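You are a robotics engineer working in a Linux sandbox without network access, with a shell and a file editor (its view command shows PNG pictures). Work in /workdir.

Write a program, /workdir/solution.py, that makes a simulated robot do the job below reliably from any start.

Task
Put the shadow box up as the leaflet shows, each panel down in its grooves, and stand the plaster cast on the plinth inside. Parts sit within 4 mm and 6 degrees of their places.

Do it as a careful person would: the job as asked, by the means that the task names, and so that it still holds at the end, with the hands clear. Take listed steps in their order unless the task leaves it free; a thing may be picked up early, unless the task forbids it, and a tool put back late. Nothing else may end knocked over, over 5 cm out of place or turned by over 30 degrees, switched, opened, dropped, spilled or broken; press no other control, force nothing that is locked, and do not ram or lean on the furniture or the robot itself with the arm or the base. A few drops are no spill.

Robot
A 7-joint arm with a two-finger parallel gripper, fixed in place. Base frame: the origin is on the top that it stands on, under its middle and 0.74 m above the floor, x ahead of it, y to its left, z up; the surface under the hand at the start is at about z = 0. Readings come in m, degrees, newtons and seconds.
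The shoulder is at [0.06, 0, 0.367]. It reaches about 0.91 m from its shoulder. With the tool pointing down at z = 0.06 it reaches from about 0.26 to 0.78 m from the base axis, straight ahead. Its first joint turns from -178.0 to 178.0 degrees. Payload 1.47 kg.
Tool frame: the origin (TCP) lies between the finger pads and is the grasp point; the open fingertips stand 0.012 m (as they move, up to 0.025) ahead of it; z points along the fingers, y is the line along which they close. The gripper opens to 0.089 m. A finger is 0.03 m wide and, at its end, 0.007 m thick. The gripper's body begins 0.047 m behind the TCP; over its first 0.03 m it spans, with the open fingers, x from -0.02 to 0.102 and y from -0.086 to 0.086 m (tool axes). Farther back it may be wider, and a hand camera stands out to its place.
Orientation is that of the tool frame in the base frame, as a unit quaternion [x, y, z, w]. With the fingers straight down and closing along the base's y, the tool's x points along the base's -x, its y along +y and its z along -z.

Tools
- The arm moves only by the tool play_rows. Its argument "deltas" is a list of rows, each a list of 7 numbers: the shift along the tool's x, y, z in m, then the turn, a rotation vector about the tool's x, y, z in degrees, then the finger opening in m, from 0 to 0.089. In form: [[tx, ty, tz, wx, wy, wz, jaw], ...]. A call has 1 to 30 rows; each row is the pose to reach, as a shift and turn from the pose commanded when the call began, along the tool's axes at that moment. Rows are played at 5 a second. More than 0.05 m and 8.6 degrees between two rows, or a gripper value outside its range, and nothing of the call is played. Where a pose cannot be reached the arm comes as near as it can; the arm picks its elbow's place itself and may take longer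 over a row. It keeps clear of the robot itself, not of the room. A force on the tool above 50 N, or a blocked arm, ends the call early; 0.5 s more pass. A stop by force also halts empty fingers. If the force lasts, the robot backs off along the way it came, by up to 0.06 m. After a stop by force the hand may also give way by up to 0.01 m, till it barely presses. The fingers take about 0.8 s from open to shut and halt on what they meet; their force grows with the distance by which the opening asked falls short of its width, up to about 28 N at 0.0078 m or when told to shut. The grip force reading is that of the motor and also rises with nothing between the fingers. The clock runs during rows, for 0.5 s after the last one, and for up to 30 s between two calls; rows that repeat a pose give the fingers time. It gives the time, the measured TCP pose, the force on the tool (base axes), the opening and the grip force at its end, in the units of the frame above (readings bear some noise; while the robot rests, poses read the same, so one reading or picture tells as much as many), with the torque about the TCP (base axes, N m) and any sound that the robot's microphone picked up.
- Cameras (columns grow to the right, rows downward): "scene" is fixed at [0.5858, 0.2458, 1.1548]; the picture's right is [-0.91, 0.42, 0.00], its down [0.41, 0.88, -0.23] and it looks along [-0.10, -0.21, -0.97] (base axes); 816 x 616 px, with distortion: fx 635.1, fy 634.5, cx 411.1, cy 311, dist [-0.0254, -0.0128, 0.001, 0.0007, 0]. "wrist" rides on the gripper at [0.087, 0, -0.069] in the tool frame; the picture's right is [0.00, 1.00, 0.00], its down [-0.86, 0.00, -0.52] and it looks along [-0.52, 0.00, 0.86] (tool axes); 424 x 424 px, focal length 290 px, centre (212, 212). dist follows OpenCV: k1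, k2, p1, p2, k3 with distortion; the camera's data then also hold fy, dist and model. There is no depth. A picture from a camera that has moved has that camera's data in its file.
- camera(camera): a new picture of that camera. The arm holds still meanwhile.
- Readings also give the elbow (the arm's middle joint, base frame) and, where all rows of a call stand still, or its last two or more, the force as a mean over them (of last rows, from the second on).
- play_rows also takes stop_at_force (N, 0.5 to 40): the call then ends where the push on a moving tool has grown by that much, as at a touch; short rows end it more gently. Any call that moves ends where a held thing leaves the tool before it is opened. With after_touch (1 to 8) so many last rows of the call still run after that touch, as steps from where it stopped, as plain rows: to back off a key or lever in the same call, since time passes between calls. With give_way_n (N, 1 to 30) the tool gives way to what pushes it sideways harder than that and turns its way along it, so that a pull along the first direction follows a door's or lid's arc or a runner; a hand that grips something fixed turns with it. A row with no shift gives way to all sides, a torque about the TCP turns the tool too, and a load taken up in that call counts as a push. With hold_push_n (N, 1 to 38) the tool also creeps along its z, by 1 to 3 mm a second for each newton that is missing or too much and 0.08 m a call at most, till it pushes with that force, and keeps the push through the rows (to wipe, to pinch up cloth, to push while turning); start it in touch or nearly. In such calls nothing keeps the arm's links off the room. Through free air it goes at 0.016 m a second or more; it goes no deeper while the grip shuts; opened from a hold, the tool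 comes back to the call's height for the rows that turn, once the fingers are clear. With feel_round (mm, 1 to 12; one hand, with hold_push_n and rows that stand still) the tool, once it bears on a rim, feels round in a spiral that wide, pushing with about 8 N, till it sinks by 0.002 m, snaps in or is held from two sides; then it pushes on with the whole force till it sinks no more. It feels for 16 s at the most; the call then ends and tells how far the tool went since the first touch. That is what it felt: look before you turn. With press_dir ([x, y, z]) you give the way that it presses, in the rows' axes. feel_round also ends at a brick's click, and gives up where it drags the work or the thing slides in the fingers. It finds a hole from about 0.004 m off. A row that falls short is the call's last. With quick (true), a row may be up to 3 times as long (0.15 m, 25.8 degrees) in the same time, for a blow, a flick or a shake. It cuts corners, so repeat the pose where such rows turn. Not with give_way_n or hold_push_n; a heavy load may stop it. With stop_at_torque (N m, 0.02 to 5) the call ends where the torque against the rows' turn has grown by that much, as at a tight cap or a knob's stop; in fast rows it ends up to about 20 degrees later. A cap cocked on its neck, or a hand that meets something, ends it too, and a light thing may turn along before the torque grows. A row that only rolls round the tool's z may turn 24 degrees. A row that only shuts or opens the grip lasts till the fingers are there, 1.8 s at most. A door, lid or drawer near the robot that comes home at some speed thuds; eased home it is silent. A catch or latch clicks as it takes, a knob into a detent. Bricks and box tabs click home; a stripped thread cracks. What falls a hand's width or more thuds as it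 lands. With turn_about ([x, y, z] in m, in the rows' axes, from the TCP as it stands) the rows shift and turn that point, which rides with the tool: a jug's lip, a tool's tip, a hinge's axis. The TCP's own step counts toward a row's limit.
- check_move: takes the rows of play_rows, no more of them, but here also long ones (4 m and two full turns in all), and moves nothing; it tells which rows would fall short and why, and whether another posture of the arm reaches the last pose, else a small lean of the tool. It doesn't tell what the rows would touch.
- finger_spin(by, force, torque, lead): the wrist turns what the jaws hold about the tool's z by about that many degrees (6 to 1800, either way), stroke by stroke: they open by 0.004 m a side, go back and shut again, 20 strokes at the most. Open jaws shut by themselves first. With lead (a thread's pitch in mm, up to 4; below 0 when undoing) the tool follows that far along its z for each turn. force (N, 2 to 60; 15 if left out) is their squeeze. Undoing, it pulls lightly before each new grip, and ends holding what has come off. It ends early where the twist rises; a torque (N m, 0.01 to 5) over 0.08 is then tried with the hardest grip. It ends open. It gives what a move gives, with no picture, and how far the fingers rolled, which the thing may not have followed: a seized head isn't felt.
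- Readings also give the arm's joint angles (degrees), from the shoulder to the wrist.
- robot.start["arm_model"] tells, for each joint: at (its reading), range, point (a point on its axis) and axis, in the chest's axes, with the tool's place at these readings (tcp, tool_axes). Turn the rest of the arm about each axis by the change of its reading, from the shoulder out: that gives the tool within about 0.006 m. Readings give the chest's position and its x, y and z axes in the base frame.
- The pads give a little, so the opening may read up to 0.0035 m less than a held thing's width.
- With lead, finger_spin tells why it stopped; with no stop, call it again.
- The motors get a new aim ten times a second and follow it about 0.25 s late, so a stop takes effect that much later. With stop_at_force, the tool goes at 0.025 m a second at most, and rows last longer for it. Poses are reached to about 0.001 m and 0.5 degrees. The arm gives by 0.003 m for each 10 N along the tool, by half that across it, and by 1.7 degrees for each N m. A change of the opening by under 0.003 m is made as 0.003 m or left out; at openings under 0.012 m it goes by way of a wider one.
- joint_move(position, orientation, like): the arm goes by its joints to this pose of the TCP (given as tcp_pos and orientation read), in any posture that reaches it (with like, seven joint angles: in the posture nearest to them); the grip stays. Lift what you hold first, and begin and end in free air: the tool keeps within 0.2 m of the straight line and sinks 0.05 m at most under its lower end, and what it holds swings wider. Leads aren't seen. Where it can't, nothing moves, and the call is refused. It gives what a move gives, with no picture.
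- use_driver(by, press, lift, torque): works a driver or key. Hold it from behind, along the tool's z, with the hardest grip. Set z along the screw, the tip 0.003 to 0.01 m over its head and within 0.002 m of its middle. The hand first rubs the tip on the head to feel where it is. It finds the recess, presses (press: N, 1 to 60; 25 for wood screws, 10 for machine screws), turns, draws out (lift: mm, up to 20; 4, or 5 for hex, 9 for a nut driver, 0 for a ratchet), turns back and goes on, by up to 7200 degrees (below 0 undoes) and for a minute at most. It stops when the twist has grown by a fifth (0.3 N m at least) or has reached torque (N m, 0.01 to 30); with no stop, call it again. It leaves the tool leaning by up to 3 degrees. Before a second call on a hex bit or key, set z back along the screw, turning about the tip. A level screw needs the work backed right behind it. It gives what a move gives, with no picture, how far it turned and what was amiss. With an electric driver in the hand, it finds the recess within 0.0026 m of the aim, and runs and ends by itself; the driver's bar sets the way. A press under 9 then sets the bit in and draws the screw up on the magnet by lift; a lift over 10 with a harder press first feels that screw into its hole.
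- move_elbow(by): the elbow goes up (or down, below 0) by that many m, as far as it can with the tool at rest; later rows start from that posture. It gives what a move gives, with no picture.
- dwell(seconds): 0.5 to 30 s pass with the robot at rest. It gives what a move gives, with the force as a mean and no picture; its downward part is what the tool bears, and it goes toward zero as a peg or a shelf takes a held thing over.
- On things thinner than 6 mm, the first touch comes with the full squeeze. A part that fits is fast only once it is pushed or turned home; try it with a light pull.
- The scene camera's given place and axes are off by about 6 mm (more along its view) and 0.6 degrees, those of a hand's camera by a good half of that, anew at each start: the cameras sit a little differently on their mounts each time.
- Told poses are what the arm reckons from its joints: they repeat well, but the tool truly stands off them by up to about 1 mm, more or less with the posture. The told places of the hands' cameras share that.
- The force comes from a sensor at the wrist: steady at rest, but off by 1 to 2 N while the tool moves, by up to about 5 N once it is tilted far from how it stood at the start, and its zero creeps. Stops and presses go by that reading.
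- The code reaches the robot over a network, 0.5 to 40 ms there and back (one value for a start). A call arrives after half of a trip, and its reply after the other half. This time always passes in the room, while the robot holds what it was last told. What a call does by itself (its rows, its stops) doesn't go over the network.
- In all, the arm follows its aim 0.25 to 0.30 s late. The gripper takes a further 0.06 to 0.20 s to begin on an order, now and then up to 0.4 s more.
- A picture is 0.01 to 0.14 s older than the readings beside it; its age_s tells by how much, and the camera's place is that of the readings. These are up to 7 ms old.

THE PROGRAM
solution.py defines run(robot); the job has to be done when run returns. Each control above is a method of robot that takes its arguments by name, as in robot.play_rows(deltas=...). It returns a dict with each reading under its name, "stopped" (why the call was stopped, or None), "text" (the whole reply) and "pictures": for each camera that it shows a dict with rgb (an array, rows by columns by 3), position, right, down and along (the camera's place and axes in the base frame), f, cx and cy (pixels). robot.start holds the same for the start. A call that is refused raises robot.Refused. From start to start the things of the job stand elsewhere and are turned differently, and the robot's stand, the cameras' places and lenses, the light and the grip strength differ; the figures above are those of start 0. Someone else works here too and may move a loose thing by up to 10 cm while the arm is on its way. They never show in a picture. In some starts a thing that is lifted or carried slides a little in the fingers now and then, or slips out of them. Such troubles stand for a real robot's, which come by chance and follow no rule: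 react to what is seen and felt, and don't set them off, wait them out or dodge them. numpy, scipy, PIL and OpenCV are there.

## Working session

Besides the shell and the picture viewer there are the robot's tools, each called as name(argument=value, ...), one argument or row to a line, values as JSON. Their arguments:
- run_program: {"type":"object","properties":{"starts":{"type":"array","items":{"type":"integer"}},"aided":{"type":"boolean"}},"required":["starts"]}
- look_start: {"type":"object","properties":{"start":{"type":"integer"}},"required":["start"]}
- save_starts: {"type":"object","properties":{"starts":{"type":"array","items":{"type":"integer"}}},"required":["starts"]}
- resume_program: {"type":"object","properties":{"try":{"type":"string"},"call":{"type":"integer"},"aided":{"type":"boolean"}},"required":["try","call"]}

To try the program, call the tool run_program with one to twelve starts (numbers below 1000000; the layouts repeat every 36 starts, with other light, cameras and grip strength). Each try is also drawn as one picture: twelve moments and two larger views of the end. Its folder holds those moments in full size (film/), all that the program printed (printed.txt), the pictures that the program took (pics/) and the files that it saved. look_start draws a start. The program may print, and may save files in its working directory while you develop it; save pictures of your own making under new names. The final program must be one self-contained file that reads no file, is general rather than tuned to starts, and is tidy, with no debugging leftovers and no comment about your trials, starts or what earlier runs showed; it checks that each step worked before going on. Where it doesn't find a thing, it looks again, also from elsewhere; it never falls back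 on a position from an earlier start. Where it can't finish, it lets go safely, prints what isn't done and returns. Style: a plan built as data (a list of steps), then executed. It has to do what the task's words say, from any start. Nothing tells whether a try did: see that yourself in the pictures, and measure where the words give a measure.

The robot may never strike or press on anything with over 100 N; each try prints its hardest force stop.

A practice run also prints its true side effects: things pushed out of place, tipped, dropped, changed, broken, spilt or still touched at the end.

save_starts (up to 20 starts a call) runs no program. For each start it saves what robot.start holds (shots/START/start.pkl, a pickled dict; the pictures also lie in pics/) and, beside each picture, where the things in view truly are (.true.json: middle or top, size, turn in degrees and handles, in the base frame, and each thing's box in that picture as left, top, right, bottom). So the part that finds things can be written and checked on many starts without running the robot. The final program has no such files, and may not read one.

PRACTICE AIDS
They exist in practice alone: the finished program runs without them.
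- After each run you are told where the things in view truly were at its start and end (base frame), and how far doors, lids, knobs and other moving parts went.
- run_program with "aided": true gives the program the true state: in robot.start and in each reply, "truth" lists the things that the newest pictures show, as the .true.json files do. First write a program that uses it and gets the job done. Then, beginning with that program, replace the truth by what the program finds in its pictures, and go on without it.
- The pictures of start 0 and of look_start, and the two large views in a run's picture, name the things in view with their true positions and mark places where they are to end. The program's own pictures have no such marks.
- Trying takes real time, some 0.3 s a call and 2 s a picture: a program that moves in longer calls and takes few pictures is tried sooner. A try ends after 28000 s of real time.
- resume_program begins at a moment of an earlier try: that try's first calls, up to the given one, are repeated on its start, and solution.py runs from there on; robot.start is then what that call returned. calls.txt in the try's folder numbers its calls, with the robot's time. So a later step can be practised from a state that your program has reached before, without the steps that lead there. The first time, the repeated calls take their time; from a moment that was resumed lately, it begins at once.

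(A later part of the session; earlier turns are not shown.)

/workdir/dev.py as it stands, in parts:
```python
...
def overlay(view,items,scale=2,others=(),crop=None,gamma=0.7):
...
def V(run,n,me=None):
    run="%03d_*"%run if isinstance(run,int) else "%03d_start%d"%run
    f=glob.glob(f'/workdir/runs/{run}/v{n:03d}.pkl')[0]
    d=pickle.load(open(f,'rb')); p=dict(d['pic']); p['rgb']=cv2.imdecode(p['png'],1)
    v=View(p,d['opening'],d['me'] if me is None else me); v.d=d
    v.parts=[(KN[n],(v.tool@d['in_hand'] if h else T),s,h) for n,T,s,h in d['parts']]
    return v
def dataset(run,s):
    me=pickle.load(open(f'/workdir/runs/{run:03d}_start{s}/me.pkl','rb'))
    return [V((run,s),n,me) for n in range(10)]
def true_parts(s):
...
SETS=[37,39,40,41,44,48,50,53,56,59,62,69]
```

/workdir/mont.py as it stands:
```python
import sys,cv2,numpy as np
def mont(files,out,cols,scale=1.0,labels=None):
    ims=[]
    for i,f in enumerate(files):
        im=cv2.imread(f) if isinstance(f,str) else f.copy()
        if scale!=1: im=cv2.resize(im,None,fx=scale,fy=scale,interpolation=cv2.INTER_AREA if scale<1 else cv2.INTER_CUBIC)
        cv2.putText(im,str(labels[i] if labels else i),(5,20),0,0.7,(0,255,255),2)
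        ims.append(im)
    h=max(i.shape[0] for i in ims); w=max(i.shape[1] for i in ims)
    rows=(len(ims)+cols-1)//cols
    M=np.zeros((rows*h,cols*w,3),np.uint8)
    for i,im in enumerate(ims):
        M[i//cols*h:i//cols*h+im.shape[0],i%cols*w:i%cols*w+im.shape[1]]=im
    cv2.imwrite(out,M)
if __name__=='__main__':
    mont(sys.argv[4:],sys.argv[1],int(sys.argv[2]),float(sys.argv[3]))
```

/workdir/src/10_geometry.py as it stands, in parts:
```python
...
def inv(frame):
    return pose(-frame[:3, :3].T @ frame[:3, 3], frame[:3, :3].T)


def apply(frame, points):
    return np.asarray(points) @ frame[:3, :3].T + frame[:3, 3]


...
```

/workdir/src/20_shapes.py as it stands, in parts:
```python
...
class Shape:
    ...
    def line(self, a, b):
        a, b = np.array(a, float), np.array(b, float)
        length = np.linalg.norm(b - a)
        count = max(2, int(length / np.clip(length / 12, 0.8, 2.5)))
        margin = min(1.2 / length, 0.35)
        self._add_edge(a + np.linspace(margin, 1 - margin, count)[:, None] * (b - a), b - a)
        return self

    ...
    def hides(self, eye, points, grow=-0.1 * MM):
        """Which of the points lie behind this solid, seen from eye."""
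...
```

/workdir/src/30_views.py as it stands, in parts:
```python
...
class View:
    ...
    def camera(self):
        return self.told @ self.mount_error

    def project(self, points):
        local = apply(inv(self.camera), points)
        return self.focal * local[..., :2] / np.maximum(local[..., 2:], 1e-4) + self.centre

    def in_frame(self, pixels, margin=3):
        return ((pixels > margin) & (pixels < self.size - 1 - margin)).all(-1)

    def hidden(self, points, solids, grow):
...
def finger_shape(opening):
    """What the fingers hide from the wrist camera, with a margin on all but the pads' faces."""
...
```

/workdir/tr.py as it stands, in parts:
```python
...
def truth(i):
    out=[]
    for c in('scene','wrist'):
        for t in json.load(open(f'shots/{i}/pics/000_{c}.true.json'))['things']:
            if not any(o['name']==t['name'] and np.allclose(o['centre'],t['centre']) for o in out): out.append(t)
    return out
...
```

```bash
cd /workdir && cat src/60_job.py truthfind.py devhead.py dev.py
```

```text
# ---------------------------------------------------------------- the job

CLEAR_HEIGHT = 0.23
STAND = Shape().box((-170, 170), (-170, 170), (0, 100))


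class Part:
    def __init__(self, kind, frame):
        self.kind, self.pose, self.step = kind, frame, None

    @property
    def solid(self):
        return self.kind.shape, self.pose


class Job:
    def __init__(self, robot):
        self.arm = Arm(robot)
        self.parts = []
        self.floor = None
        self.held = None
        self.in_hand = None

    # ---- what stands where

    def solids(self, but=None):
        return [part.solid for part in self.parts + [self.floor] if part is not but]

    def obstacles(self, but):
        points = [apply(part.pose, part.kind.skin) for part in self.parts + [self.floor] if part is not but]
        return np.concatenate(points + [STAND.skin(10 * MM)])

    def look(self):
        view = self.arm.look()
        if self.held:
            self.held.pose = view.tool @ self.in_hand
        return view

    def survey(self):
        self.arm.glide(shift(z=0.12) @ self.arm.tool)
        views = []
        for azimuth in sorted((-65, -37, -9, 19, 47, 75), key=lambda a: a * -np.sign(self.arm.tool[1, 3])):
            self.arm.swing(turn("z", azimuth) @ hand_pose((0.47, 0, 0.54), 0, 35))
            views.append(self.look())
        self.floor, self.parts = find_all(self, views)

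    def calibrate(self):
        """Finds how the wrist camera truly sits, from views of the floor from all round."""
        place = self.floor.pose[:3, 3]
        views = []
        for yaw, lean, height in ((130, 0, 0.27), (45, 15, 0.25), (-45, 15, 0.25), (-130, 0, 0.27)):
            self.arm.swing(hand_pose((*place[:2], height), heading(place) + yaw, lean))
            views.append(self.look())
        result = fit(views, [self.floor.solid], spread((5, 5, 0.3), (0.03, 0.03, 2)), self.solids(self.floor),
                     mount_leeway=spread((3, 3, 3), (0.4, 0.4, 0.4)), widths=(6, 4, 2.5, 1.5, 0.9, 0.6))
        trace("cal", result, self.arm.mount_error)
        self.floor.pose = result.pose

    # ---- choosing a grip

    def awkwardness(self, tool, opening, obstacles):
        """The cost of coming down to this pose of the tool; infinite if it can't be done."""
        hand = hand_shape(opening)
        corners = np.array([corner for box in hand.boxes for corner in itertools.product(*box.T)])
        if apply(tool, corners)[:, 2].min() < 1.0 * MM:
            return np.inf
        near = obstacles[np.linalg.norm(obstacles[:, :2] - tool[:2, 3], axis=1) < 0.25]
        near = np.concatenate([near - lift * UP for lift in (0, 0.015, 0.03, 0.05, 0.08)])
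        near = apply(inv(tool), near[near[:, 2] > tool[2, 3] - 0.1])
        near = near[(abs(near[:, :2]) < [0.135, 0.105]).all(1) & (near[:, 2] < 0.045)]
        room = hand.distance(near).min(initial=0.02)
        if room < 1.0 * MM:
            return np.inf
        effort = max(self.arm.kinematics.effort(shift(z=lift) @ tool) for lift in (0, 0.12))
        return effort + 3 * max(0, 1 - room / 0.012) ** 2

    def choose(self, step, parts):
        """The easiest part and grip for a step."""
        options = []
        for part in parts:
            obstacles = self.obstacles(part)
            for grip, width, cost in step.kind.grips:
                cost += self.awkwardness(part.pose @ grip, width + 2 * step.kind.gap, obstacles)
                if np.isfinite(cost):
                    options.append((cost, part, grip, width))
        best = (np.inf,)
        for cost, part, grip, width in sorted(options, key=lambda option: option[0])[:8]:
            if cost < best[0]:
                total = cost + self.choose_goal(step, part, inv(grip), width)[0]
                best = min(best, (total, part, grip, width), key=lambda option: option[0])
        if not np.isfinite(best[0]):
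            raise Trouble(f"there is no way to take the {step.kind.name}")
        trace("choose", best[0], best[2])
        return best[1:]

    def choose_goal(self, step, part, in_hand, width):
        """The cheapest of the turns in which the part may go to its place."""
        obstacles = self.obstacles(part)
        costs = [self.awkwardness(self.floor.pose @ step.place @ spin @ inv(in_hand), width + 2 * step.kind.gap, obstacles)
                 for spin in step.kind.turns]
        return min(costs), step.place @ step.kind.turns[int(np.argmin(costs))]

    # ---- moving

    def hang(self, tool):
        """How far the fingers and what they hold reach below the TCP."""
        lowest = apply(tool @ self.in_hand, self.held.kind.skin)[:, 2].min() if self.held else np.inf
        return max(0.04, tool[2, 3] - lowest)

    def aloft(self, tool):
        """The pose over this one from which the arm may swing, drawn in or out as its reach demands."""
        rise = max(0, CLEAR_HEIGHT + self.hang(tool) - tool[2, 3]) * UP
        outward = unit(tool[:3, 3] * [1, 1, 0])
        cost, pull = min((self.arm.kinematics.effort(pose(rise + pull * outward) @ tool) + 25 * abs(pull), pull)
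                         for pull in (0, -0.03, 0.03, -0.06, 0.06, -0.09))
        return pose(rise + pull * outward) @ tool

    def travel(self, target):
        """Up, across and down to a pose."""
        start, end = self.aloft(self.arm.tool), self.aloft(target)
        if start[2, 3] > self.arm.tool[2, 3] + 0.01:
            self.move(start)
        stopped = self.arm.swing(end)
        self.check_hold()
        if stopped:
            raise Trouble(f"the arm was stopped: {stopped}")
        if not np.allclose(end, target):
            self.move(target)

    def move(self, target, speed=0.2, **options):
        stopped = self.arm.glide(target, speed, **options)
        self.check_hold()
        if stopped:
            raise Trouble(f"the arm was stopped: {stopped}")

    def check_hold(self):
        if self.held and self.arm.opening < self.width - max(2.5 * MM, 0.2 * self.width):
            trace("lost", self.arm.state["text"])
            self.held = None
            raise Trouble("the part slipped out of the fingers")

    # ---- the steps

    def pick(self, step):
        kind = step.kind
        part, grip, width = self.choose(step, [part for part in self.parts if part.kind is kind and not part.step])
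        self.arm.jaw = min(0.089, width + 2 * kind.gap + 0.02)
        self.travel(shift(z=0.1) @ part.pose @ grip)
        views = []
        for height, leeway in ((0.04, spread((4, 4, 1.5), (1, 1, 2))), (0, spread((2, 2, 2), (1, 1, 1)))):
            views.append(self.look())
            result = fit(views, [part.solid], leeway, self.solids(part))
            trace("pick", result, inv(part.pose) @ result.pose)
            if result.share < 0.35:
                raise Trouble(f"the {kind.name} isn't where it was")
            part.pose = result.pose
            self.arm.jaw = min(0.089, width + 2 * kind.gap)
            self.move(shift(z=height) @ part.pose @ grip, **({} if height else {"stop_at_force": 6}))
        self.arm.set_jaw(0)
        trace("grip", self.arm.opening, self.arm.state["force"])
        if abs(self.arm.opening - width) > 3.5 * MM:
            raise Trouble(f"the fingers missed the {kind.name}")
        slip = untwist(inv(self.arm.tool) @ part.pose @ grip) * [1, 0, 1, 0, 1, 0]
        self.held, self.width, self.in_hand = part, width, twist(slip) @ inv(grip)
        self.move(shift(z=0.03) @ self.arm.tool, 0.04)
        return part

    def measure(self, view, z_leeway):
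        """Where the held part sits in the fingers."""
        part = self.held
        if part.kind in (BACK_PANEL, RED_PANEL, WHITE_PANEL):
            result = fit([view], [part.solid], spread((0.01, 0.7, 0.01), (0.4, 0.01, 0.4)), axes=view.tool)
            trace("side", result, inv(view.tool) @ result.move @ view.tool)
            part.pose = result.pose
            part.pose = panel_in_hand(view, part, z_leeway)
            trace("ends", inv(view.tool) @ part.pose @ inv(self.in_hand))
        else:
            result = fit([view], [part.solid], spread((3, 0.7, z_leeway), (0.5, 2.5, 0.5)), axes=view.tool)
            trace("held", result, inv(view.tool) @ result.move @ view.tool)
            part.pose = result.pose
        self.in_hand = inv(view.tool) @ part.pose

    def sight(self, view, step):
        """Where the floor stands as this view shows it, judged by all that is built on it."""
        built = [self.floor] + [part for part in self.parts if part.step]
        others = [part.solid for part in self.parts if not part.step]
        result = fit([view], [part.solid for part in built], spread((1.5, 1.5, 0.05), (0.02, 0.02, 0.4)), others)
        trace("built", result, inv(self.floor.pose) @ result.pose)
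        for part in built[1:]:
            if part.kind in (CORNER_POST, END_POST, PLINTH):
                r = fit([view], [(part.kind.shape, result.move @ part.pose)], spread((0.6, 0.6, 0.01), (0.01, 0.01, 0.01)),
                        self.solids(part), axes=result.pose, wide=False)
                if r.support > 15:
                    trace("   " + part.step.name, r, untwist(inv(result.pose) @ r.move @ result.pose)[:2] / MM)
                    if step.kind is CAST and part.kind is PLINTH:
                        plinth = r.move @ result.pose
        return plinth if step.kind is CAST else result.pose

    def seat(self, step):
        kind, arm = step.kind, self.arm
        place = self.choose_goal(step, self.held, self.in_hand, self.width)[1]
        foot = np.array([0, 0, kind.skin[:, 2].min()])
        aside = np.eye(4)
        if kind in (BACK_PANEL, RED_PANEL, WHITE_PANEL):
            aside = pose(-0.04 * unit(place[:3, 3] * [1, 1, 0]) + 0.01 * UP)
        z_leeway = 2
        for attempt in range(10):
            lookout = shift(z=kind.entry + 0.02) @ self.floor.pose @ aside @ place @ inv(self.in_hand)
            self.move(lookout, 0.08) if attempt else self.travel(lookout)
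            view = self.look()
            self.measure(view, z_leeway)
            dx, dy = ((0, 0), (0, 0), (0, 0), (1, 0), (-1, 0), (0, 1), (0, -1), (1, 1), (-1, -1), (0, 0))[attempt]
            goal = self.sight(view, step) @ place @ shift(dx * MM, dy * MM)

            def miss():
                return apply(goal, foot) - apply(arm.tool @ self.in_hand, foot)

            if aside[2, 3]:
                self.move(shift(z=kind.entry + 0.03) @ goal @ inv(self.in_hand), 0.08)
                self.look()
            self.move(shift(z=kind.entry + 0.006) @ goal @ inv(self.in_hand), 0.04)
            trace("above", miss() / MM)
            blocked = arm.glide(pose(miss() + max(-0.002, kind.entry - 0.008) * UP) @ arm.tool, 0.01, stop_at_force=3)
            self.check_hold()
            trace("enter", miss() / MM, arm.state["force"], bool(arm.state["stopped"]))
            if not blocked:
                arm.glide(shift(z=miss()[2] - 0.003) @ arm.tool, 0.025, stop_at_force=6)
                self.check_hold()
                trace("home", miss() / MM, arm.state["force"], bool(arm.state["stopped"]))
            short = -miss()[2]
            if short < min(0.005, kind.entry * 0.45):
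                break
            if abs(short - kind.entry) < 0.008:
                self.in_hand = inv(arm.tool) @ shift(z=kind.entry + 0.0003 - short) @ arm.tool @ self.in_hand
                z_leeway = 0.1
            self.move(shift(z=miss()[2] + kind.entry + 0.02) @ arm.tool, 0.05)
        else:
            raise Trouble(f"the {kind.name} doesn't go into its place")
        part, self.held = self.held, None
        part.pose, part.step = self.floor.pose @ place, step
        arm.set_jaw(self.width + 2 * kind.gap)
        self.move(shift(z=0.07) @ arm.tool, 0.1)
        view = self.look()
        result = fit([view], [(kind.shape, goal)], spread((2, 2, 2), (1, 1, 1)), self.solids(part))
        trace("check", result, inv(goal) @ result.pose)


def panel_in_hand(view, part, z_leeway):
    """A held panel is seen edge on: its pose follows from where its near end begins and ends in the picture."""
    half = part.kind.skin[:, 0].max() * np.sign(part.pose[:3, 0] @ view.tool[:3, 0])
    rows, misses = [], []
    for z in (-PANEL_HEIGHT * MM, 0):
        corner = apply(part.pose, [half, 0, z])
        pixel = view.project(corner)
        width = abs(view.project(corner + 2 * MM * part.pose[:3, 1]) - pixel)[0]
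        steps = np.arange(-30, 30.1, 0.5)

        def strip(columns):
            return sample(view.light, pixel + np.stack(np.meshgrid(columns, steps), -1)).mean(1)

        signal = strip(np.linspace(-0.4, 0.4, 5) * width)
        if z:
            signal = np.linalg.norm(signal - strip(np.array([-1, 1]) * (width + 3)), axis=1, keepdims=True)
            slope = gaussian_filter1d(signal, 3, axis=0, order=1)[:, 0]
        else:
            slope = np.linalg.norm(gaussian_filter1d(signal, 3, axis=0, order=1), axis=1)
        misses.append(steps[np.argmax(slope * np.exp(-0.5 * (steps / 25) ** 2))])
        rows.append([(view.project(apply(view.tool @ twist(step) @ inv(view.tool), corner)) - pixel)[1]
                     for step in np.diag(spread((1.5, 0, z_leeway), (0, 2, 0)))])
    trace("corners", np.array(misses))
    rows = np.array(rows)
    step = rows.T @ np.linalg.solve(rows @ rows.T + np.diag([0.3, 2.0]) ** 2, misses)
    return view.tool @ twist(step * spread((1.5, 0, z_leeway), (0, 2, 0))) @ inv(view.tool) @ part.pose


def run(robot):
    job = Job(robot)
    job.survey()
    job.calibrate()
    for step in PLAN:
        print("==", step.name)
        try:
            job.pick(step)
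            job.seat(step)
        except Trouble as trouble:
            print("not done:", step.name, trouble)
            job.look()
            return
    job.move(shift(z=0.1) @ job.arm.tool)
def find_all(job,views):
    T=job.arm.robot.camera(camera='scene')['truth']+job.arm.robot.start['truth']; parts=[]; seen=[]
    back=[np.array(t['centre']) for t in T if t['name']=='back panel'][0]
    for t in T:
        c=np.array(t['centre'])
        if any(n==t['name'] and np.linalg.norm(c-d)<0.01 for n,d in seen): continue
        seen.append((t['name'],c))
        k={'stage floor':FLOOR,'corner post':CORNER_POST,'end post':END_POST,'back panel':BACK_PANEL,'tie rail':RAIL,'roof shade':ROOF,'turning plinth':PLINTH,'plaster cast':CAST}.get(t['name'])
        if t['name']=='side panel': k=RED_PANEL if np.linalg.norm(c-back)<0.13 else WHITE_PANEL
        if k is None: continue
        top=k.skin[:,2].max()+(0.009 if k is FLOOR else 0)
        P=upright(c,t['yaw'])@shift(z=t['size'][2]/2-top)
        if k is FLOOR: floor=Part(k,P)
        else: parts.append(Part(k,P))
    return floor,parts


import pickle
np.set_printoptions(precision=2,suppress=True,linewidth=200)
_U=spread((1,1,1),(1,1,1))
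_N=[0]; _ARM=[None]
def trace(tag,*a):
    out=[]
    for x in a:
        if isinstance(x,Fit): out.append('share %.2f sup %d'%(x.share,x.support))
        elif isinstance(x,np.ndarray) and x.shape==(4,4): out.append(str(untwist(x)/_U))
        elif isinstance(x,float): out.append('%.4f'%x)
        else: out.append(str(x).replace('\n','; ')[:330])
    print('  t%.0f v%d %s:'%(_ARM[0].state['time_s'] if _ARM[0] else 0,_N[0]-1,tag),*out)
_init=Arm.__init__
def _i(self,robot): _init(self,_Rob(robot)); _ARM[0]=self
Arm.__init__=_i
def _look(self):
    r=self.robot.camera(camera="wrist"); p=r["pictures"]["wrist"]
    v=View(p,self.opening,self.mount_error); ch=v.tool[:3,3]-self.tool[:3,3]; self.bias,self.aim=self.bias+ch,pose(ch)@self.aim
    q={k:w for k,w in p.items() if k!='rgb'}; q['png']=cv2.imencode('.png',np.asarray(p['rgb']))[1]
    J=_JOB[0]
    pickle.dump(dict(pic=q,opening=self.opening,me=self.mount_error.copy(),truth=r.get('truth'),t=self.state['time_s'],
        parts=[(a.kind.name,a.pose,a.step is not None,a is J.held) for a in J.parts+([J.floor] if J.floor else [])],in_hand=J.in_hand),open('v%03d.pkl'%_N[0],'wb')); _N[0]+=1
    T=r.get('truth')
    if T and J.held:
        k=J.held.kind; P=v.tool@J.in_hand; c=apply(P,(k.skin.max(0)+k.skin.min(0))/2)
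        t=min(T,key=lambda t:np.linalg.norm(c-t['centre'])); trace('TRUTH',t['name'],(apply(inv(v.tool),t['centre'])-apply(inv(v.tool),c))/MM,t['tilt'])
    return v
Arm.look=_look
_LOG=[]
class _Rob:
    def __init__(s,r): s.r=r; s.start=r.start; s.Refused=r.Refused
    def __getattr__(s,n):
        def f(**k):
            x=getattr(s.r,n)(**k)
            if n!='camera':
                _LOG.append((n,k,{a:b for a,b in x.items() if a not in('pictures','truth')})); pickle.dump(_LOG,open('log.pkl','wb'))
            return x
        return f

_JOB=[None]; _ji=Job.__init__
def _j(self,robot): _ji(self,robot); _JOB[0]=self
Job.__init__=_j
import glob,pickle,sys,os
exec(''.join(open(f).read() for f in sorted(glob.glob('/workdir/src/*.py'))))
from mont import mont
np.set_printoptions(precision=2,suppress=True,linewidth=160)
def load(f,me,o=0.089):
    return View(pickle.load(open(f,'rb'))['pictures']['wrist'],o,me)
def show(T): 
    return '(%.2f %.2f %.2f | yaw %.2f tilt %.2f)'%(*(T[:3,3]*1000),heading(T[:3,0]),tilt(T))
def overlay(view,items,scale=2,others=(),crop=None,gamma=0.7):
    im=(255*(np.clip(view.image,0,255)[...,::-1]/255.)**gamma).astype(np.uint8)
    im=cv2.resize(im,None,fx=scale,fy=scale,interpolation=cv2.INTER_CUBIC)
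    for sh,T in items:
        e=Edges(view,sh,T,[o for o in others if o[1] is not T],4.0)
        if not len(e.points): continue
        pk,m=e.match(np.zeros(len(e.points)),0.6)
        for p,mm in zip(e.pixels,m):
            cv2.circle(im,tuple(np.rint(((p+0.5)*scale-0.5)*8).astype(int)),6,(0,255,0) if mm>0.4 else (0,0,255),-1,cv2.LINE_AA,3)
    if crop is not None:
        x0,y0,x1,y1=[int(c*scale) for c in crop]; im=im[y0:y1,x0:x1]
    return im
def edge_report(views,shape,T,others=(),width=1.5):
    """mean miss per edge, in mm, along the outward directions of the shape frame"""
    out={}
    for v in views:
        e=Edges(v,shape,T,others,5.0)
        if not len(e.points): continue
        off,J=e.linearise(np.eye(4),T); pk,m=e.match(off,width)
        for i in range(len(m)):
            if m[i]>0.3: out.setdefault(e.ids[i],[]).append((J[i,:3],pk[i]-off[i],e.local[i]))
    return out
def fit_dims(make,x0,views,T,leeway,others=(),widths=(2.5,1.5,1,0.7,0.6),sig=3.0):
    """make(x)->shape ; Gauss-Newton on dims (mm) and pose"""
    x=np.array(x0,float)
    for w in widths:
      for it in range(3):
        rows=[];ys=[];ws=[]
        sh=make(x); alts=[make(x+0.002*np.eye(len(x))[k]) for k in range(len(x))]
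        for v in views:
            e=Edges(v,sh,T,others,max(4,round(3*w)))
            if not len(e.points): continue
            eye=apply(inv(T),v.camera[:3,3]); P=sh.edges(eye)[0]
            off,J=e.linearise(np.eye(4),T); pk,m=e.match(off,w)
            cols=[]
            for a in alts:
                Q=a.edges(eye)[0]; idx=cKDTree(Q).query(apply(inv(T),e.points))[1]; d=(Q[idx]-apply(inv(T),e.points))/0.002
                d[np.linalg.norm(d,axis=1)>0.003]=0
                cols.append((J[:,:3]*d).sum(1))
            rows.append(np.c_[J[:,:6],np.array(cols).T]); ys.append(pk-off); ws.append(m*e.weights/0.5)
        A=np.concatenate(rows);y=np.concatenate(ys);W=np.concatenate(ws)
        H=A.T@(A*W[:,None])+np.diag(np.r_[leeway,np.full(len(x),sig)]**-2.)
        s=np.linalg.solve(H,A.T@(W*y)); T=T@twist(s); x=x+s[6:]
    return x,T,np.sqrt(np.diag(np.linalg.inv(H)))[6:]
U=spread((1,1,1),(1,1,1))
def loadv(f,me=None):
    d=pickle.load(open(f,'rb')); return View(d['pictures']['wrist'],d['opening'],d['me'] if me is None else me)
def trace(*a): pass
KN={k.name:k for k in (FLOOR,CORNER_POST,END_POST,PLINTH,CAST,BACK_PANEL,RED_PANEL,WHITE_PANEL,RAIL,ROOF)}
def V(run,n,me=None):
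    run="%03d_*"%run if isinstance(run,int) else "%03d_start%d"%run
    f=glob.glob(f'/workdir/runs/{run}/v{n:03d}.pkl')[0]
    d=pickle.load(open(f,'rb')); p=dict(d['pic']); p['rgb']=cv2.imdecode(p['png'],1)
    v=View(p,d['opening'],d['me'] if me is None else me); v.d=d
    v.parts=[(KN[n],(v.tool@d['in_hand'] if h else T),s,h) for n,T,s,h in d['parts']]
    return v
def dataset(run,s):
    me=pickle.load(open(f'/workdir/runs/{run:03d}_start{s}/me.pkl','rb'))
    return [V((run,s),n,me) for n in range(10)]
def true_parts(s):
    from tr import truth
    T=truth(s%36); out=[]
    back=[np.array(t['centre']) for t in T if t['name']=='back panel'][0]
    for t in T:
        c=np.array(t['centre'])
        k={'stage floor':FLOOR,'corner post':CORNER_POST,'end post':END_POST,'back panel':BACK_PANEL,'tie rail':RAIL,'roof shade':ROOF,'turning plinth':PLINTH,'plaster cast':CAST}.get(t['name'])
        if t['name']=='side panel': k=RED_PANEL if np.linalg.norm(c-back)<0.13 else WHITE_PANEL
        if k is None: continue
        top=k.skin[:,2].max()+(0.009 if k is FLOOR else 0)
        out.append((k,upright(c,t['yaw'])@shift(z=t['size'][2]/2-top),t['tilt']))
    return out
SETS=[37,39,40,41,44,48,50,53,56,59,62,69]
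```

```bash
cd /workdir && cat mont.py tr.py exp3.py; nproc; free -g | head -2; cat > tmp/sv.py <<'E'
import sys; sys.path.insert(0,'/workdir')
from dev import *
for s in map(int,sys.argv[1:]):
    vs=dataset(13,s)
    ims=[np.clip(v.image,0,255)[...,::-1].astype(np.uint8) for v in vs[:6]]
    cv2.imwrite(f'/workdir/tmp/sv{s}.png',np.vstack([np.hstack(ims[:3]),np.hstack(ims[3:])]))
E
python tmp/sv.py 37 53 44; python -c "
from tr import truth
for t in truth(1): print(t['name'],t['centre'],t['size'],t['yaw'],t['tilt'])"
```

```text
import sys,cv2,numpy as np
def mont(files,out,cols,scale=1.0,labels=None):
    ims=[]
    for i,f in enumerate(files):
        im=cv2.imread(f) if isinstance(f,str) else f.copy()
        if scale!=1: im=cv2.resize(im,None,fx=scale,fy=scale,interpolation=cv2.INTER_AREA if scale<1 else cv2.INTER_CUBIC)
        cv2.putText(im,str(labels[i] if labels else i),(5,20),0,0.7,(0,255,255),2)
        ims.append(im)
    h=max(i.shape[0] for i in ims); w=max(i.shape[1] for i in ims)
    rows=(len(ims)+cols-1)//cols
    M=np.zeros((rows*h,cols*w,3),np.uint8)
    for i,im in enumerate(ims):
        M[i//cols*h:i//cols*h+im.shape[0],i%cols*w:i%cols*w+im.shape[1]]=im
    cv2.imwrite(out,M)
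if __name__=='__main__':
    mont(sys.argv[4:],sys.argv[1],int(sys.argv[2]),float(sys.argv[3]))
import json,pickle,numpy as np
def truth(i):
    out=[]
    for c in('scene','wrist'):
        for t in json.load(open(f'shots/{i}/pics/000_{c}.true.json'))['things']:
            if not any(o['name']==t['name'] and np.allclose(o['centre'],t['centre']) for o in out): out.append(t)
    return out
def start(i): return pickle.load(open(f'shots/{i}/start.pkl','rb'))
def run(robot):
    job=Job(robot); job.survey(); job.calibrate()
    pickle.dump(job.arm.mount_error,open('me.pkl','wb'))
2
               total        used        free      shared  buff/cache   available
Mem:               3           0           3           0           0           3
stage floor [0.434, 0.099, 0.014] [0.256, 0.18, 0.027] 112.0 0
corner post [0.794, -0.132, 0.099] [0.024, 0.024, 0.184] 138.0 0
corner post [0.707, -0.229, 0.099] [0.024, 0.024, 0.184] 138.0 0
end post [0.751, -0.181, 0.099] [0.024, 0.024, 0.184] 138.0 0
end post [0.664, -0.277, 0.099] [0.024, 0.024, 0.184] 138.0 0
back panel [0.121, 0.366, 0.083] [0.206, 0.004, 0.149] -134.0 2
side panel [0.186, 0.304, 0.083] [0.13, 0.004, 0.149] -134.0 2
side panel [0.251, 0.242, 0.083] [0.13, 0.004, 0.149] -134.0 2
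tie rail [0.705, -0.172, 0.011] [0.168, 0.024, 0.01] -130.0 0
tie rail [0.741, -0.022, 0.009] [0.168, 0.024, 0.01] -31.0 9
roof shade [0.57, -0.092, 0.017] [0.244, 0.056, 0.006] -132.0 0
turning plinth [0.244, 0.49, 0.017] [0.058, 0.058, 0.022] 126.0 0
plaster cast [0.274, 0.397, 0.052] [0.046, 0.046, 0.091] 47.0 0
parts board [0.212, 0.335, 0.014] [0.26, 0.31, 0.028] 136.0 0
```

View /workdir/tmp/sv37.png

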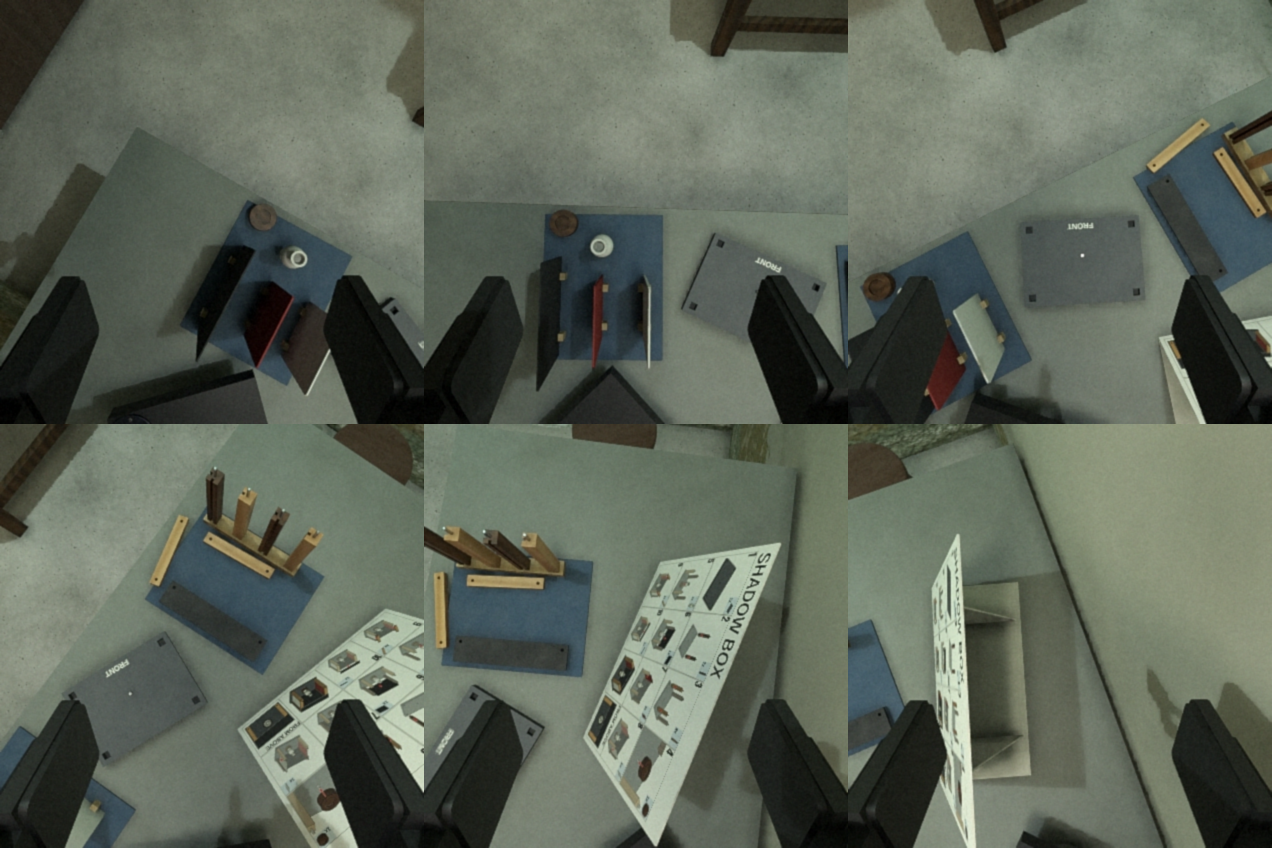

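View /workdir/tmp/sv53.png

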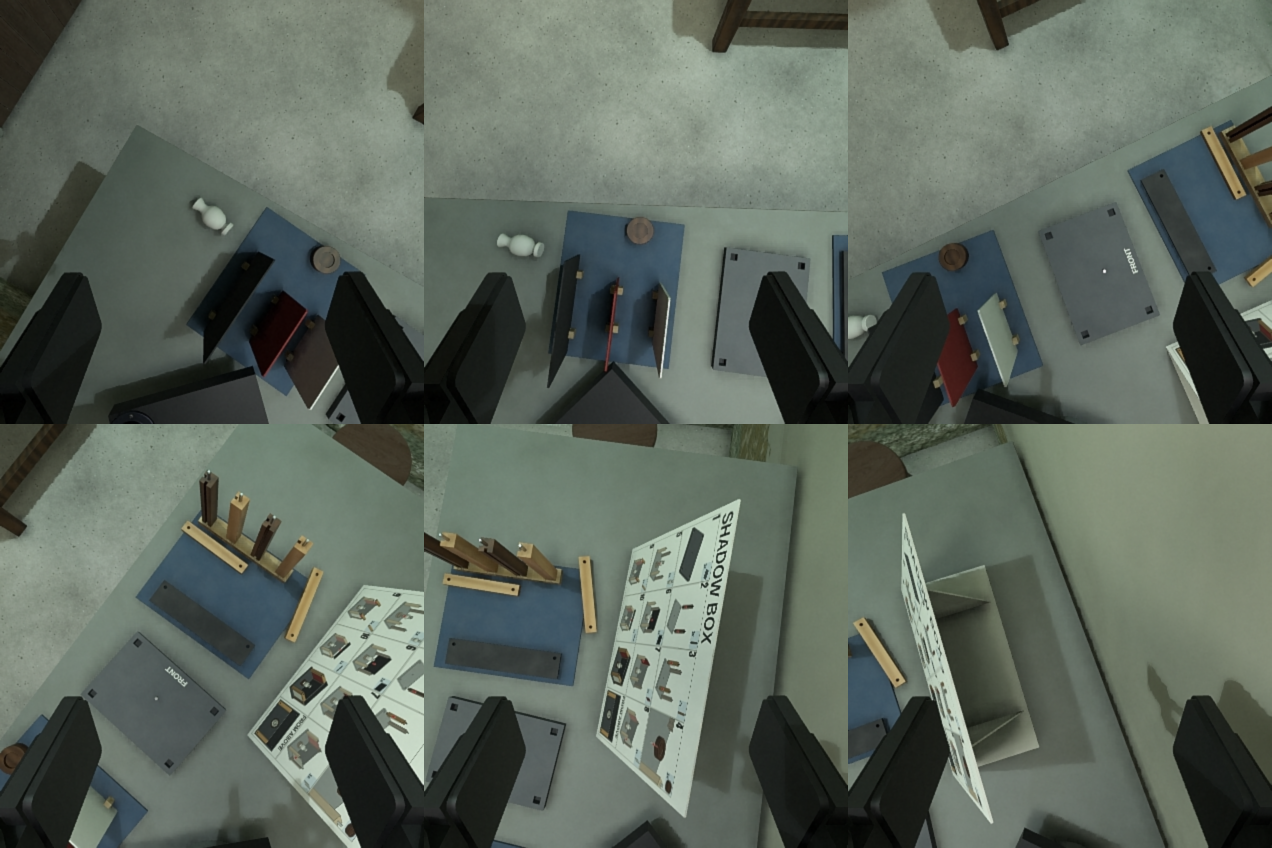

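```bash
cd /workdir && cat > tmp/col.py <<'E'
import sys; sys.path.insert(0,'/workdir')
from dev import *
def feat(rgb):
    l=np.log(np.maximum(rgb,0)+6.)
    return np.stack([l[...,0]-l[...,1],l[...,2]-l[...,1],l.mean(-1)],-1)
D={}
for s in SETS:
    vs=dataset(13,s); P=true_parts(s)
    ref=np.median(np.concatenate([feat(v.image)[:280:4,::4].reshape(-1,3) for v in vs[:6]]),0)
    print(s,ref)
    sol=[(k.shape,T) for k,T,t in P]
    for i,(k,T,t) in enumerate(P):
        if t>3: continue
        pts=apply(T,k.skin)
        for v in vs[:6]:
            eye=apply(inv(T),v.camera[:3,3]); px=v.project(pts)
            ok=v.in_frame(px)&~k.shape.hides(eye,k.skin)&~v.hidden(pts,sol[:i]+sol[i+1:],0.003)&~v.hidden(pts,[(finger_shape(v.opening),v.tool)],0.002)
            if ok.sum()<5: continue
            m=np.zeros((424,424),np.uint8); cv2.fillConvexPoly(m,cv2.convexHull(np.rint(px).astype(np.int32)),1); m=cv2.erode(m,np.ones((7,7),np.uint8))
            q=np.rint(px[ok]).astype(int); q=q[m[q[:,1],q[:,0]]>0]
            if len(q): D.setdefault(k.name,[]).append(feat(cv2.GaussianBlur(v.image,(0,0),1))[q[:,1],q[:,0]][::max(1,len(q)//60)]-ref)
    D.setdefault('all',[]).append(np.concatenate([feat(cv2.GaussianBlur(v.image,(0,0),1))[::23,::23].reshape(-1,3) for v in vs[:6]])-ref)
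ims=[]
for n,a in D.items():
    a=np.concatenate(a); print(n,len(a),np.percentile(a,[5,50,95],axis=0).T.round(2).tolist())
    im=np.full((300,500,3),255,np.uint8)
    for x in(150,400): cv2.line(im,(x-50,0),(x-50,300),(200,200,200))
    cv2.line(im,(0,120),(500,120),(200,200,200))
    for f in a[::max(1,len(a)//3000)]:
        cv2.circle(im,(int(100+f[0]*120),int(120-f[1]*150)),0,(255,0,0),-1); cv2.circle(im,(int(350+f[0]*120),int(120-f[2]*80)),0,(0,0,255),-1)
    cv2.putText(im,n,(5,290),0,0.6,(0,0,0),1); ims.append(im)
mont(ims,'/workdir/tmp/col.png',3,1.0,['']*20)
E
python tmp/col.py
```

```text
37 [-0.07 -0.13  4.78]
39 [-0.04 -0.14  4.79]
40 [-0.05 -0.11  4.81]
41 [-0.11 -0.1   4.71]
44 [-0.03 -0.11  4.83]
48 [-0.06 -0.12  4.77]
50 [-0.05 -0.14  4.77]
53 [-0.09 -0.1   4.81]
56 [-0.06 -0.11  4.91]
59 [-0.12 -0.07  4.74]
62 [-0.04 -0.14  4.68]
69 [-0.07 -0.09  4.69]
stage floor 2943 [[-0.03, -0.01, 0.01], [0.06, 0.08, 0.1], [-0.59, -0.19, -0.07]]
corner post 4200 [[0.11, 0.28, 0.41], [-0.32, -0.17, -0.07], [-1.61, -1.08, -0.4]]
end post 3980 [[0.17, 0.28, 0.35], [-0.38, -0.3, -0.21], [-0.64, -0.43, 0.09]]
back panel 2323 [[-0.1, -0.03, 0.03], [-0.11, -0.03, 0.09], [-2.32, -2.05, -1.06]]
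red panel 3010 [[0.49, 0.85, 1.02], [-0.12, -0.01, 0.12], [-2.34, -1.39, -0.64]]
white panel 3603 [[-0.04, 0.05, 0.21], [-0.06, -0.02, 0.04], [-1.02, -0.23, 0.28]]
tie rail 3304 [[0.17, 0.2, 0.24], [-0.33, -0.26, -0.2], [-0.07, 0.19, 0.32]]
roof shade 2483 [[-0.02, -0.0, 0.01], [0.04, 0.06, 0.08], [-0.76, -0.6, -0.5]]
cast 487 [[-0.03, -0.0, 0.05], [-0.04, 0.01, 0.03], [-0.53, 0.18, 0.38]]
all 25992 [[-0.13, -0.0, 0.08], [-0.15, 0.0, 0.17], [-1.64, -0.11, 0.25]]
plinth 3 [[0.12, 0.22, 0.22], [-0.11, -0.11, -0.01], [-1.13, -1.13, -0.56]]
```

View /workdir/tmp/col.png

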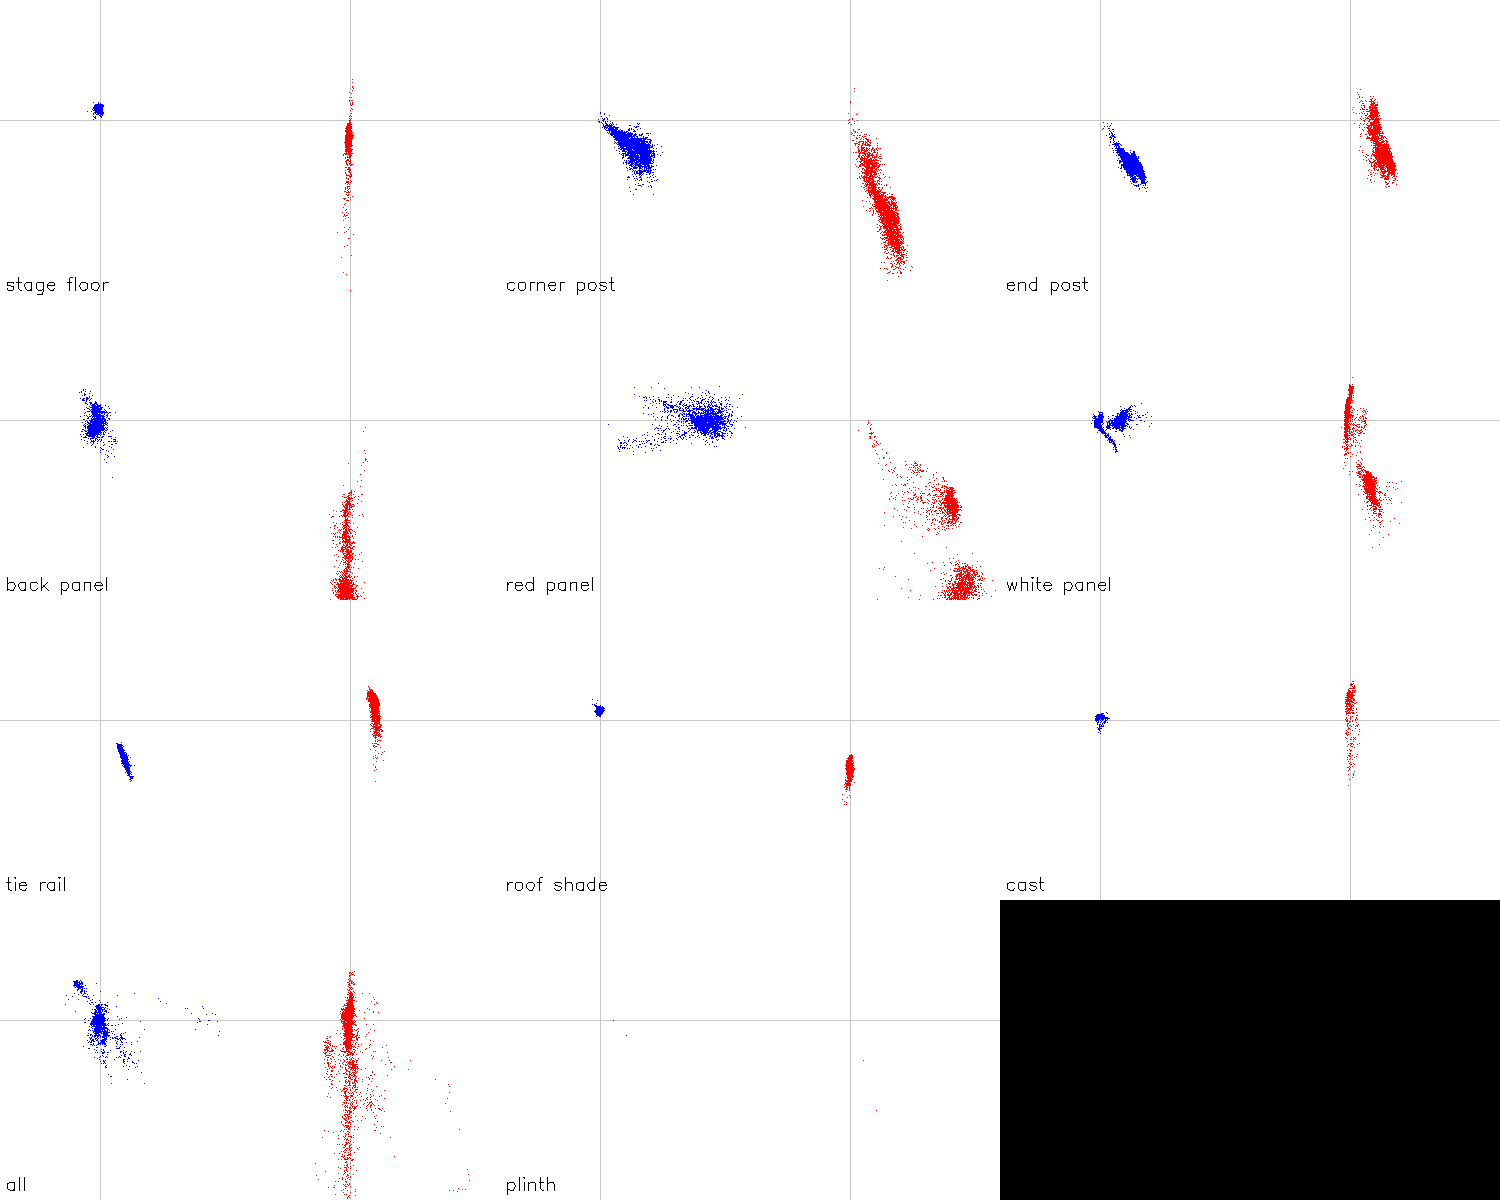

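```bash
cd /workdir && python -c "
from tr import truth
import collections
c=collections.Counter()
for i in range(36):
  for t in truth(i):
    c[(t['name'],tuple(t['size']))]+=1
for k,v in c.items(): print(k,v)
for i in (1,17,3):
  for t in truth(i):
    if 'board' in t['name'] or 'leaf' in t['name'] or 'post' in t['name']: print(i,t)
"; cat > tmp/a.py <<'E'
import sys; sys.path.insert(0,'/workdir')
from dev import *
ims=[]
for run,n in (((12,0),10),((12,0),11),((12,9),10),((10,0),52),((10,0),44),((10,0),36)):
    try:
        v=V(run,n); ims.append(overlay(v,[],1))
    except Exception as e: print(run,n,e)
mont(ims,'/workdir/tmp/a.png',3,1.0)
E
python tmp/a.py; ls runs; ls runs/010_start0 | tail -5
```

```text
('stage floor', (0.256, 0.18, 0.027)) 36
('corner post', (0.024, 0.024, 0.184)) 72
('end post', (0.024, 0.024, 0.184)) 72
('back panel', (0.206, 0.004, 0.149)) 36
('side panel', (0.13, 0.004, 0.149)) 71
('tie rail', (0.168, 0.024, 0.01)) 72
('roof shade', (0.244, 0.056, 0.006)) 36
('turning plinth', (0.058, 0.058, 0.022)) 36
('plaster cast', (0.046, 0.046, 0.091)) 36
('leaflet', (0.42, 0.193, 0.265)) 16
('parts board', (0.26, 0.31, 0.021)) 18
('parts board', (0.26, 0.31, 0.028)) 17
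1 {'name': 'corner post', 'centre': [0.794, -0.132, 0.099], 'size': [0.024, 0.024, 0.184], 'yaw': 138.0, 'tilt': 0, 'foot_top_z': [0.007, 0.191], 'box': [195, 352, 240, 382]}
1 {'name': 'corner post', 'centre': [0.707, -0.229, 0.099], 'size': [0.024, 0.024, 0.184], 'yaw': 138.0, 'tilt': 0, 'foot_top_z': [0.007, 0.191], 'box': [175, 272, 222, 311]}
1 {'name': 'end post', 'centre': [0.751, -0.181, 0.099], 'size': [0.024, 0.024, 0.184], 'yaw': 138.0, 'tilt': 0, 'foot_top_z': [0.007, 0.191], 'box': [184, 312, 231, 347]}
1 {'name': 'end post', 'centre': [0.664, -0.277, 0.099], 'size': [0.024, 0.024, 0.184], 'yaw': 138.0, 'tilt': 0, 'foot_top_z': [0.007, 0.191], 'box': [164, 234, 212, 277]}
1 {'name': 'parts board', 'centre': [0.212, 0.335, 0.014], 'size': [0.26, 0.31, 0.028], 'yaw': 136.0, 'tilt': 0, 'foot_top_z': [0.0, 0.028], 'box': [549, 134, 725, 325]}
17 {'name': 'corner post', 'centre': [0.79, -0.121, 0.099], 'size': [0.024, 0.024, 0.184], 'yaw': 135.0, 'tilt': 0, 'foot_top_z': [0.007, 0.191], 'box': [238, 215, 273, 263]}
17 {'name': 'corner post', 'centre': [0.698, -0.213, 0.099], 'size': [0.024, 0.024, 0.184], 'yaw': 135.0, 'tilt': 0, 'foot_top_z': [0.007, 0.191], 'box': [281, 167, 311, 217]}
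17 {'name': 'end post', 'centre': [0.744, -0.167, 0.099], 'size': [0.024, 0.024, 0.184], 'yaw': 135.0, 'tilt': 0, 'foot_top_z': [0.007, 0.191], 'box': [260, 191, 292, 240]}
17 {'name': 'end post', 'centre': [0.652, -0.259, 0.099], 'size': [0.024, 0.024, 0.184], 'yaw': 135.0, 'tilt': 0, 'foot_top_z': [0.007, 0.191], 'box': [302, 144, 328, 197]}
17 {'name': 'leaflet', 'centre': [0.383, -0.348, 0.133], 'size': [0.42, 0.193, 0.265], 'yaw': 132.0, 'tilt': 0, 'foot_top_z': [0.0, 0.265], 'box': [337, -4, 545, 222]}
17 {'name': 'parts board', 'centre': [0.632, -0.133, 0.011], 'size': [0.26, 0.31, 0.021], 'yaw': 135.0, 'tilt': 0, 'foot_top_z': [0.0, 0.021], 'box': [248, 170, 427, 330]}
3 {'name': 'corner post', 'centre': [0.454, -0.64, 0.099], 'size': [0.024, 0.024, 0.184], 'yaw': 93.0, 'tilt': 0, 'foot_top_z': [0.007, 0.191], 'box': [296, 436, 328, 458]}
3 {'name': 'corner post', 'centre': [0.325, -0.647, 0.099], 'size': [0.024, 0.024, 0.184], 'yaw': 93.0, 'tilt': 0, 'foot_top_z': [0.007, 0.191], 'box': [248, 382, 286, 406]}
3 {'name': 'end post', 'centre': [0.39, -0.643, 0.099], 'size': [0.024, 0.024, 0.184], 'yaw': 93.0, 'tilt': 0, 'foot_top_z': [0.007, 0.191], 'box': [272, 409, 307, 430]}
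3 {'name': 'end post', 'centre': [0.26, -0.651, 0.099], 'size': [0.024, 0.024, 0.184], 'yaw': 93.0, 'tilt': 0, 'foot_top_z': [0.007, 0.191], 'box': [225, 354, 266, 382]}
3 {'name': 'parts board', 'centre': [0.355, 0.07, 0.014], 'size': [0.26, 0.31, 0.028], 'yaw': 90.0, 'tilt': 0, 'foot_top_z': [0.0, 0.028], 'box': [457, 127, 626, 283]}
002_start1
004_start0
005_start0
006_start0
007_start0
008_start0
009_start0
010_start0
010_start6
011_start17
012_start0
012_start6
012_start9
013_start37
013_start39
013_start40
013_start41
013_start44
013_start48
013_start50
013_start53
013_start56
013_start59
013_start62
013_start69
v050.pkl
v051.pkl
v052.pkl
v053.pkl
v054.pkl
```

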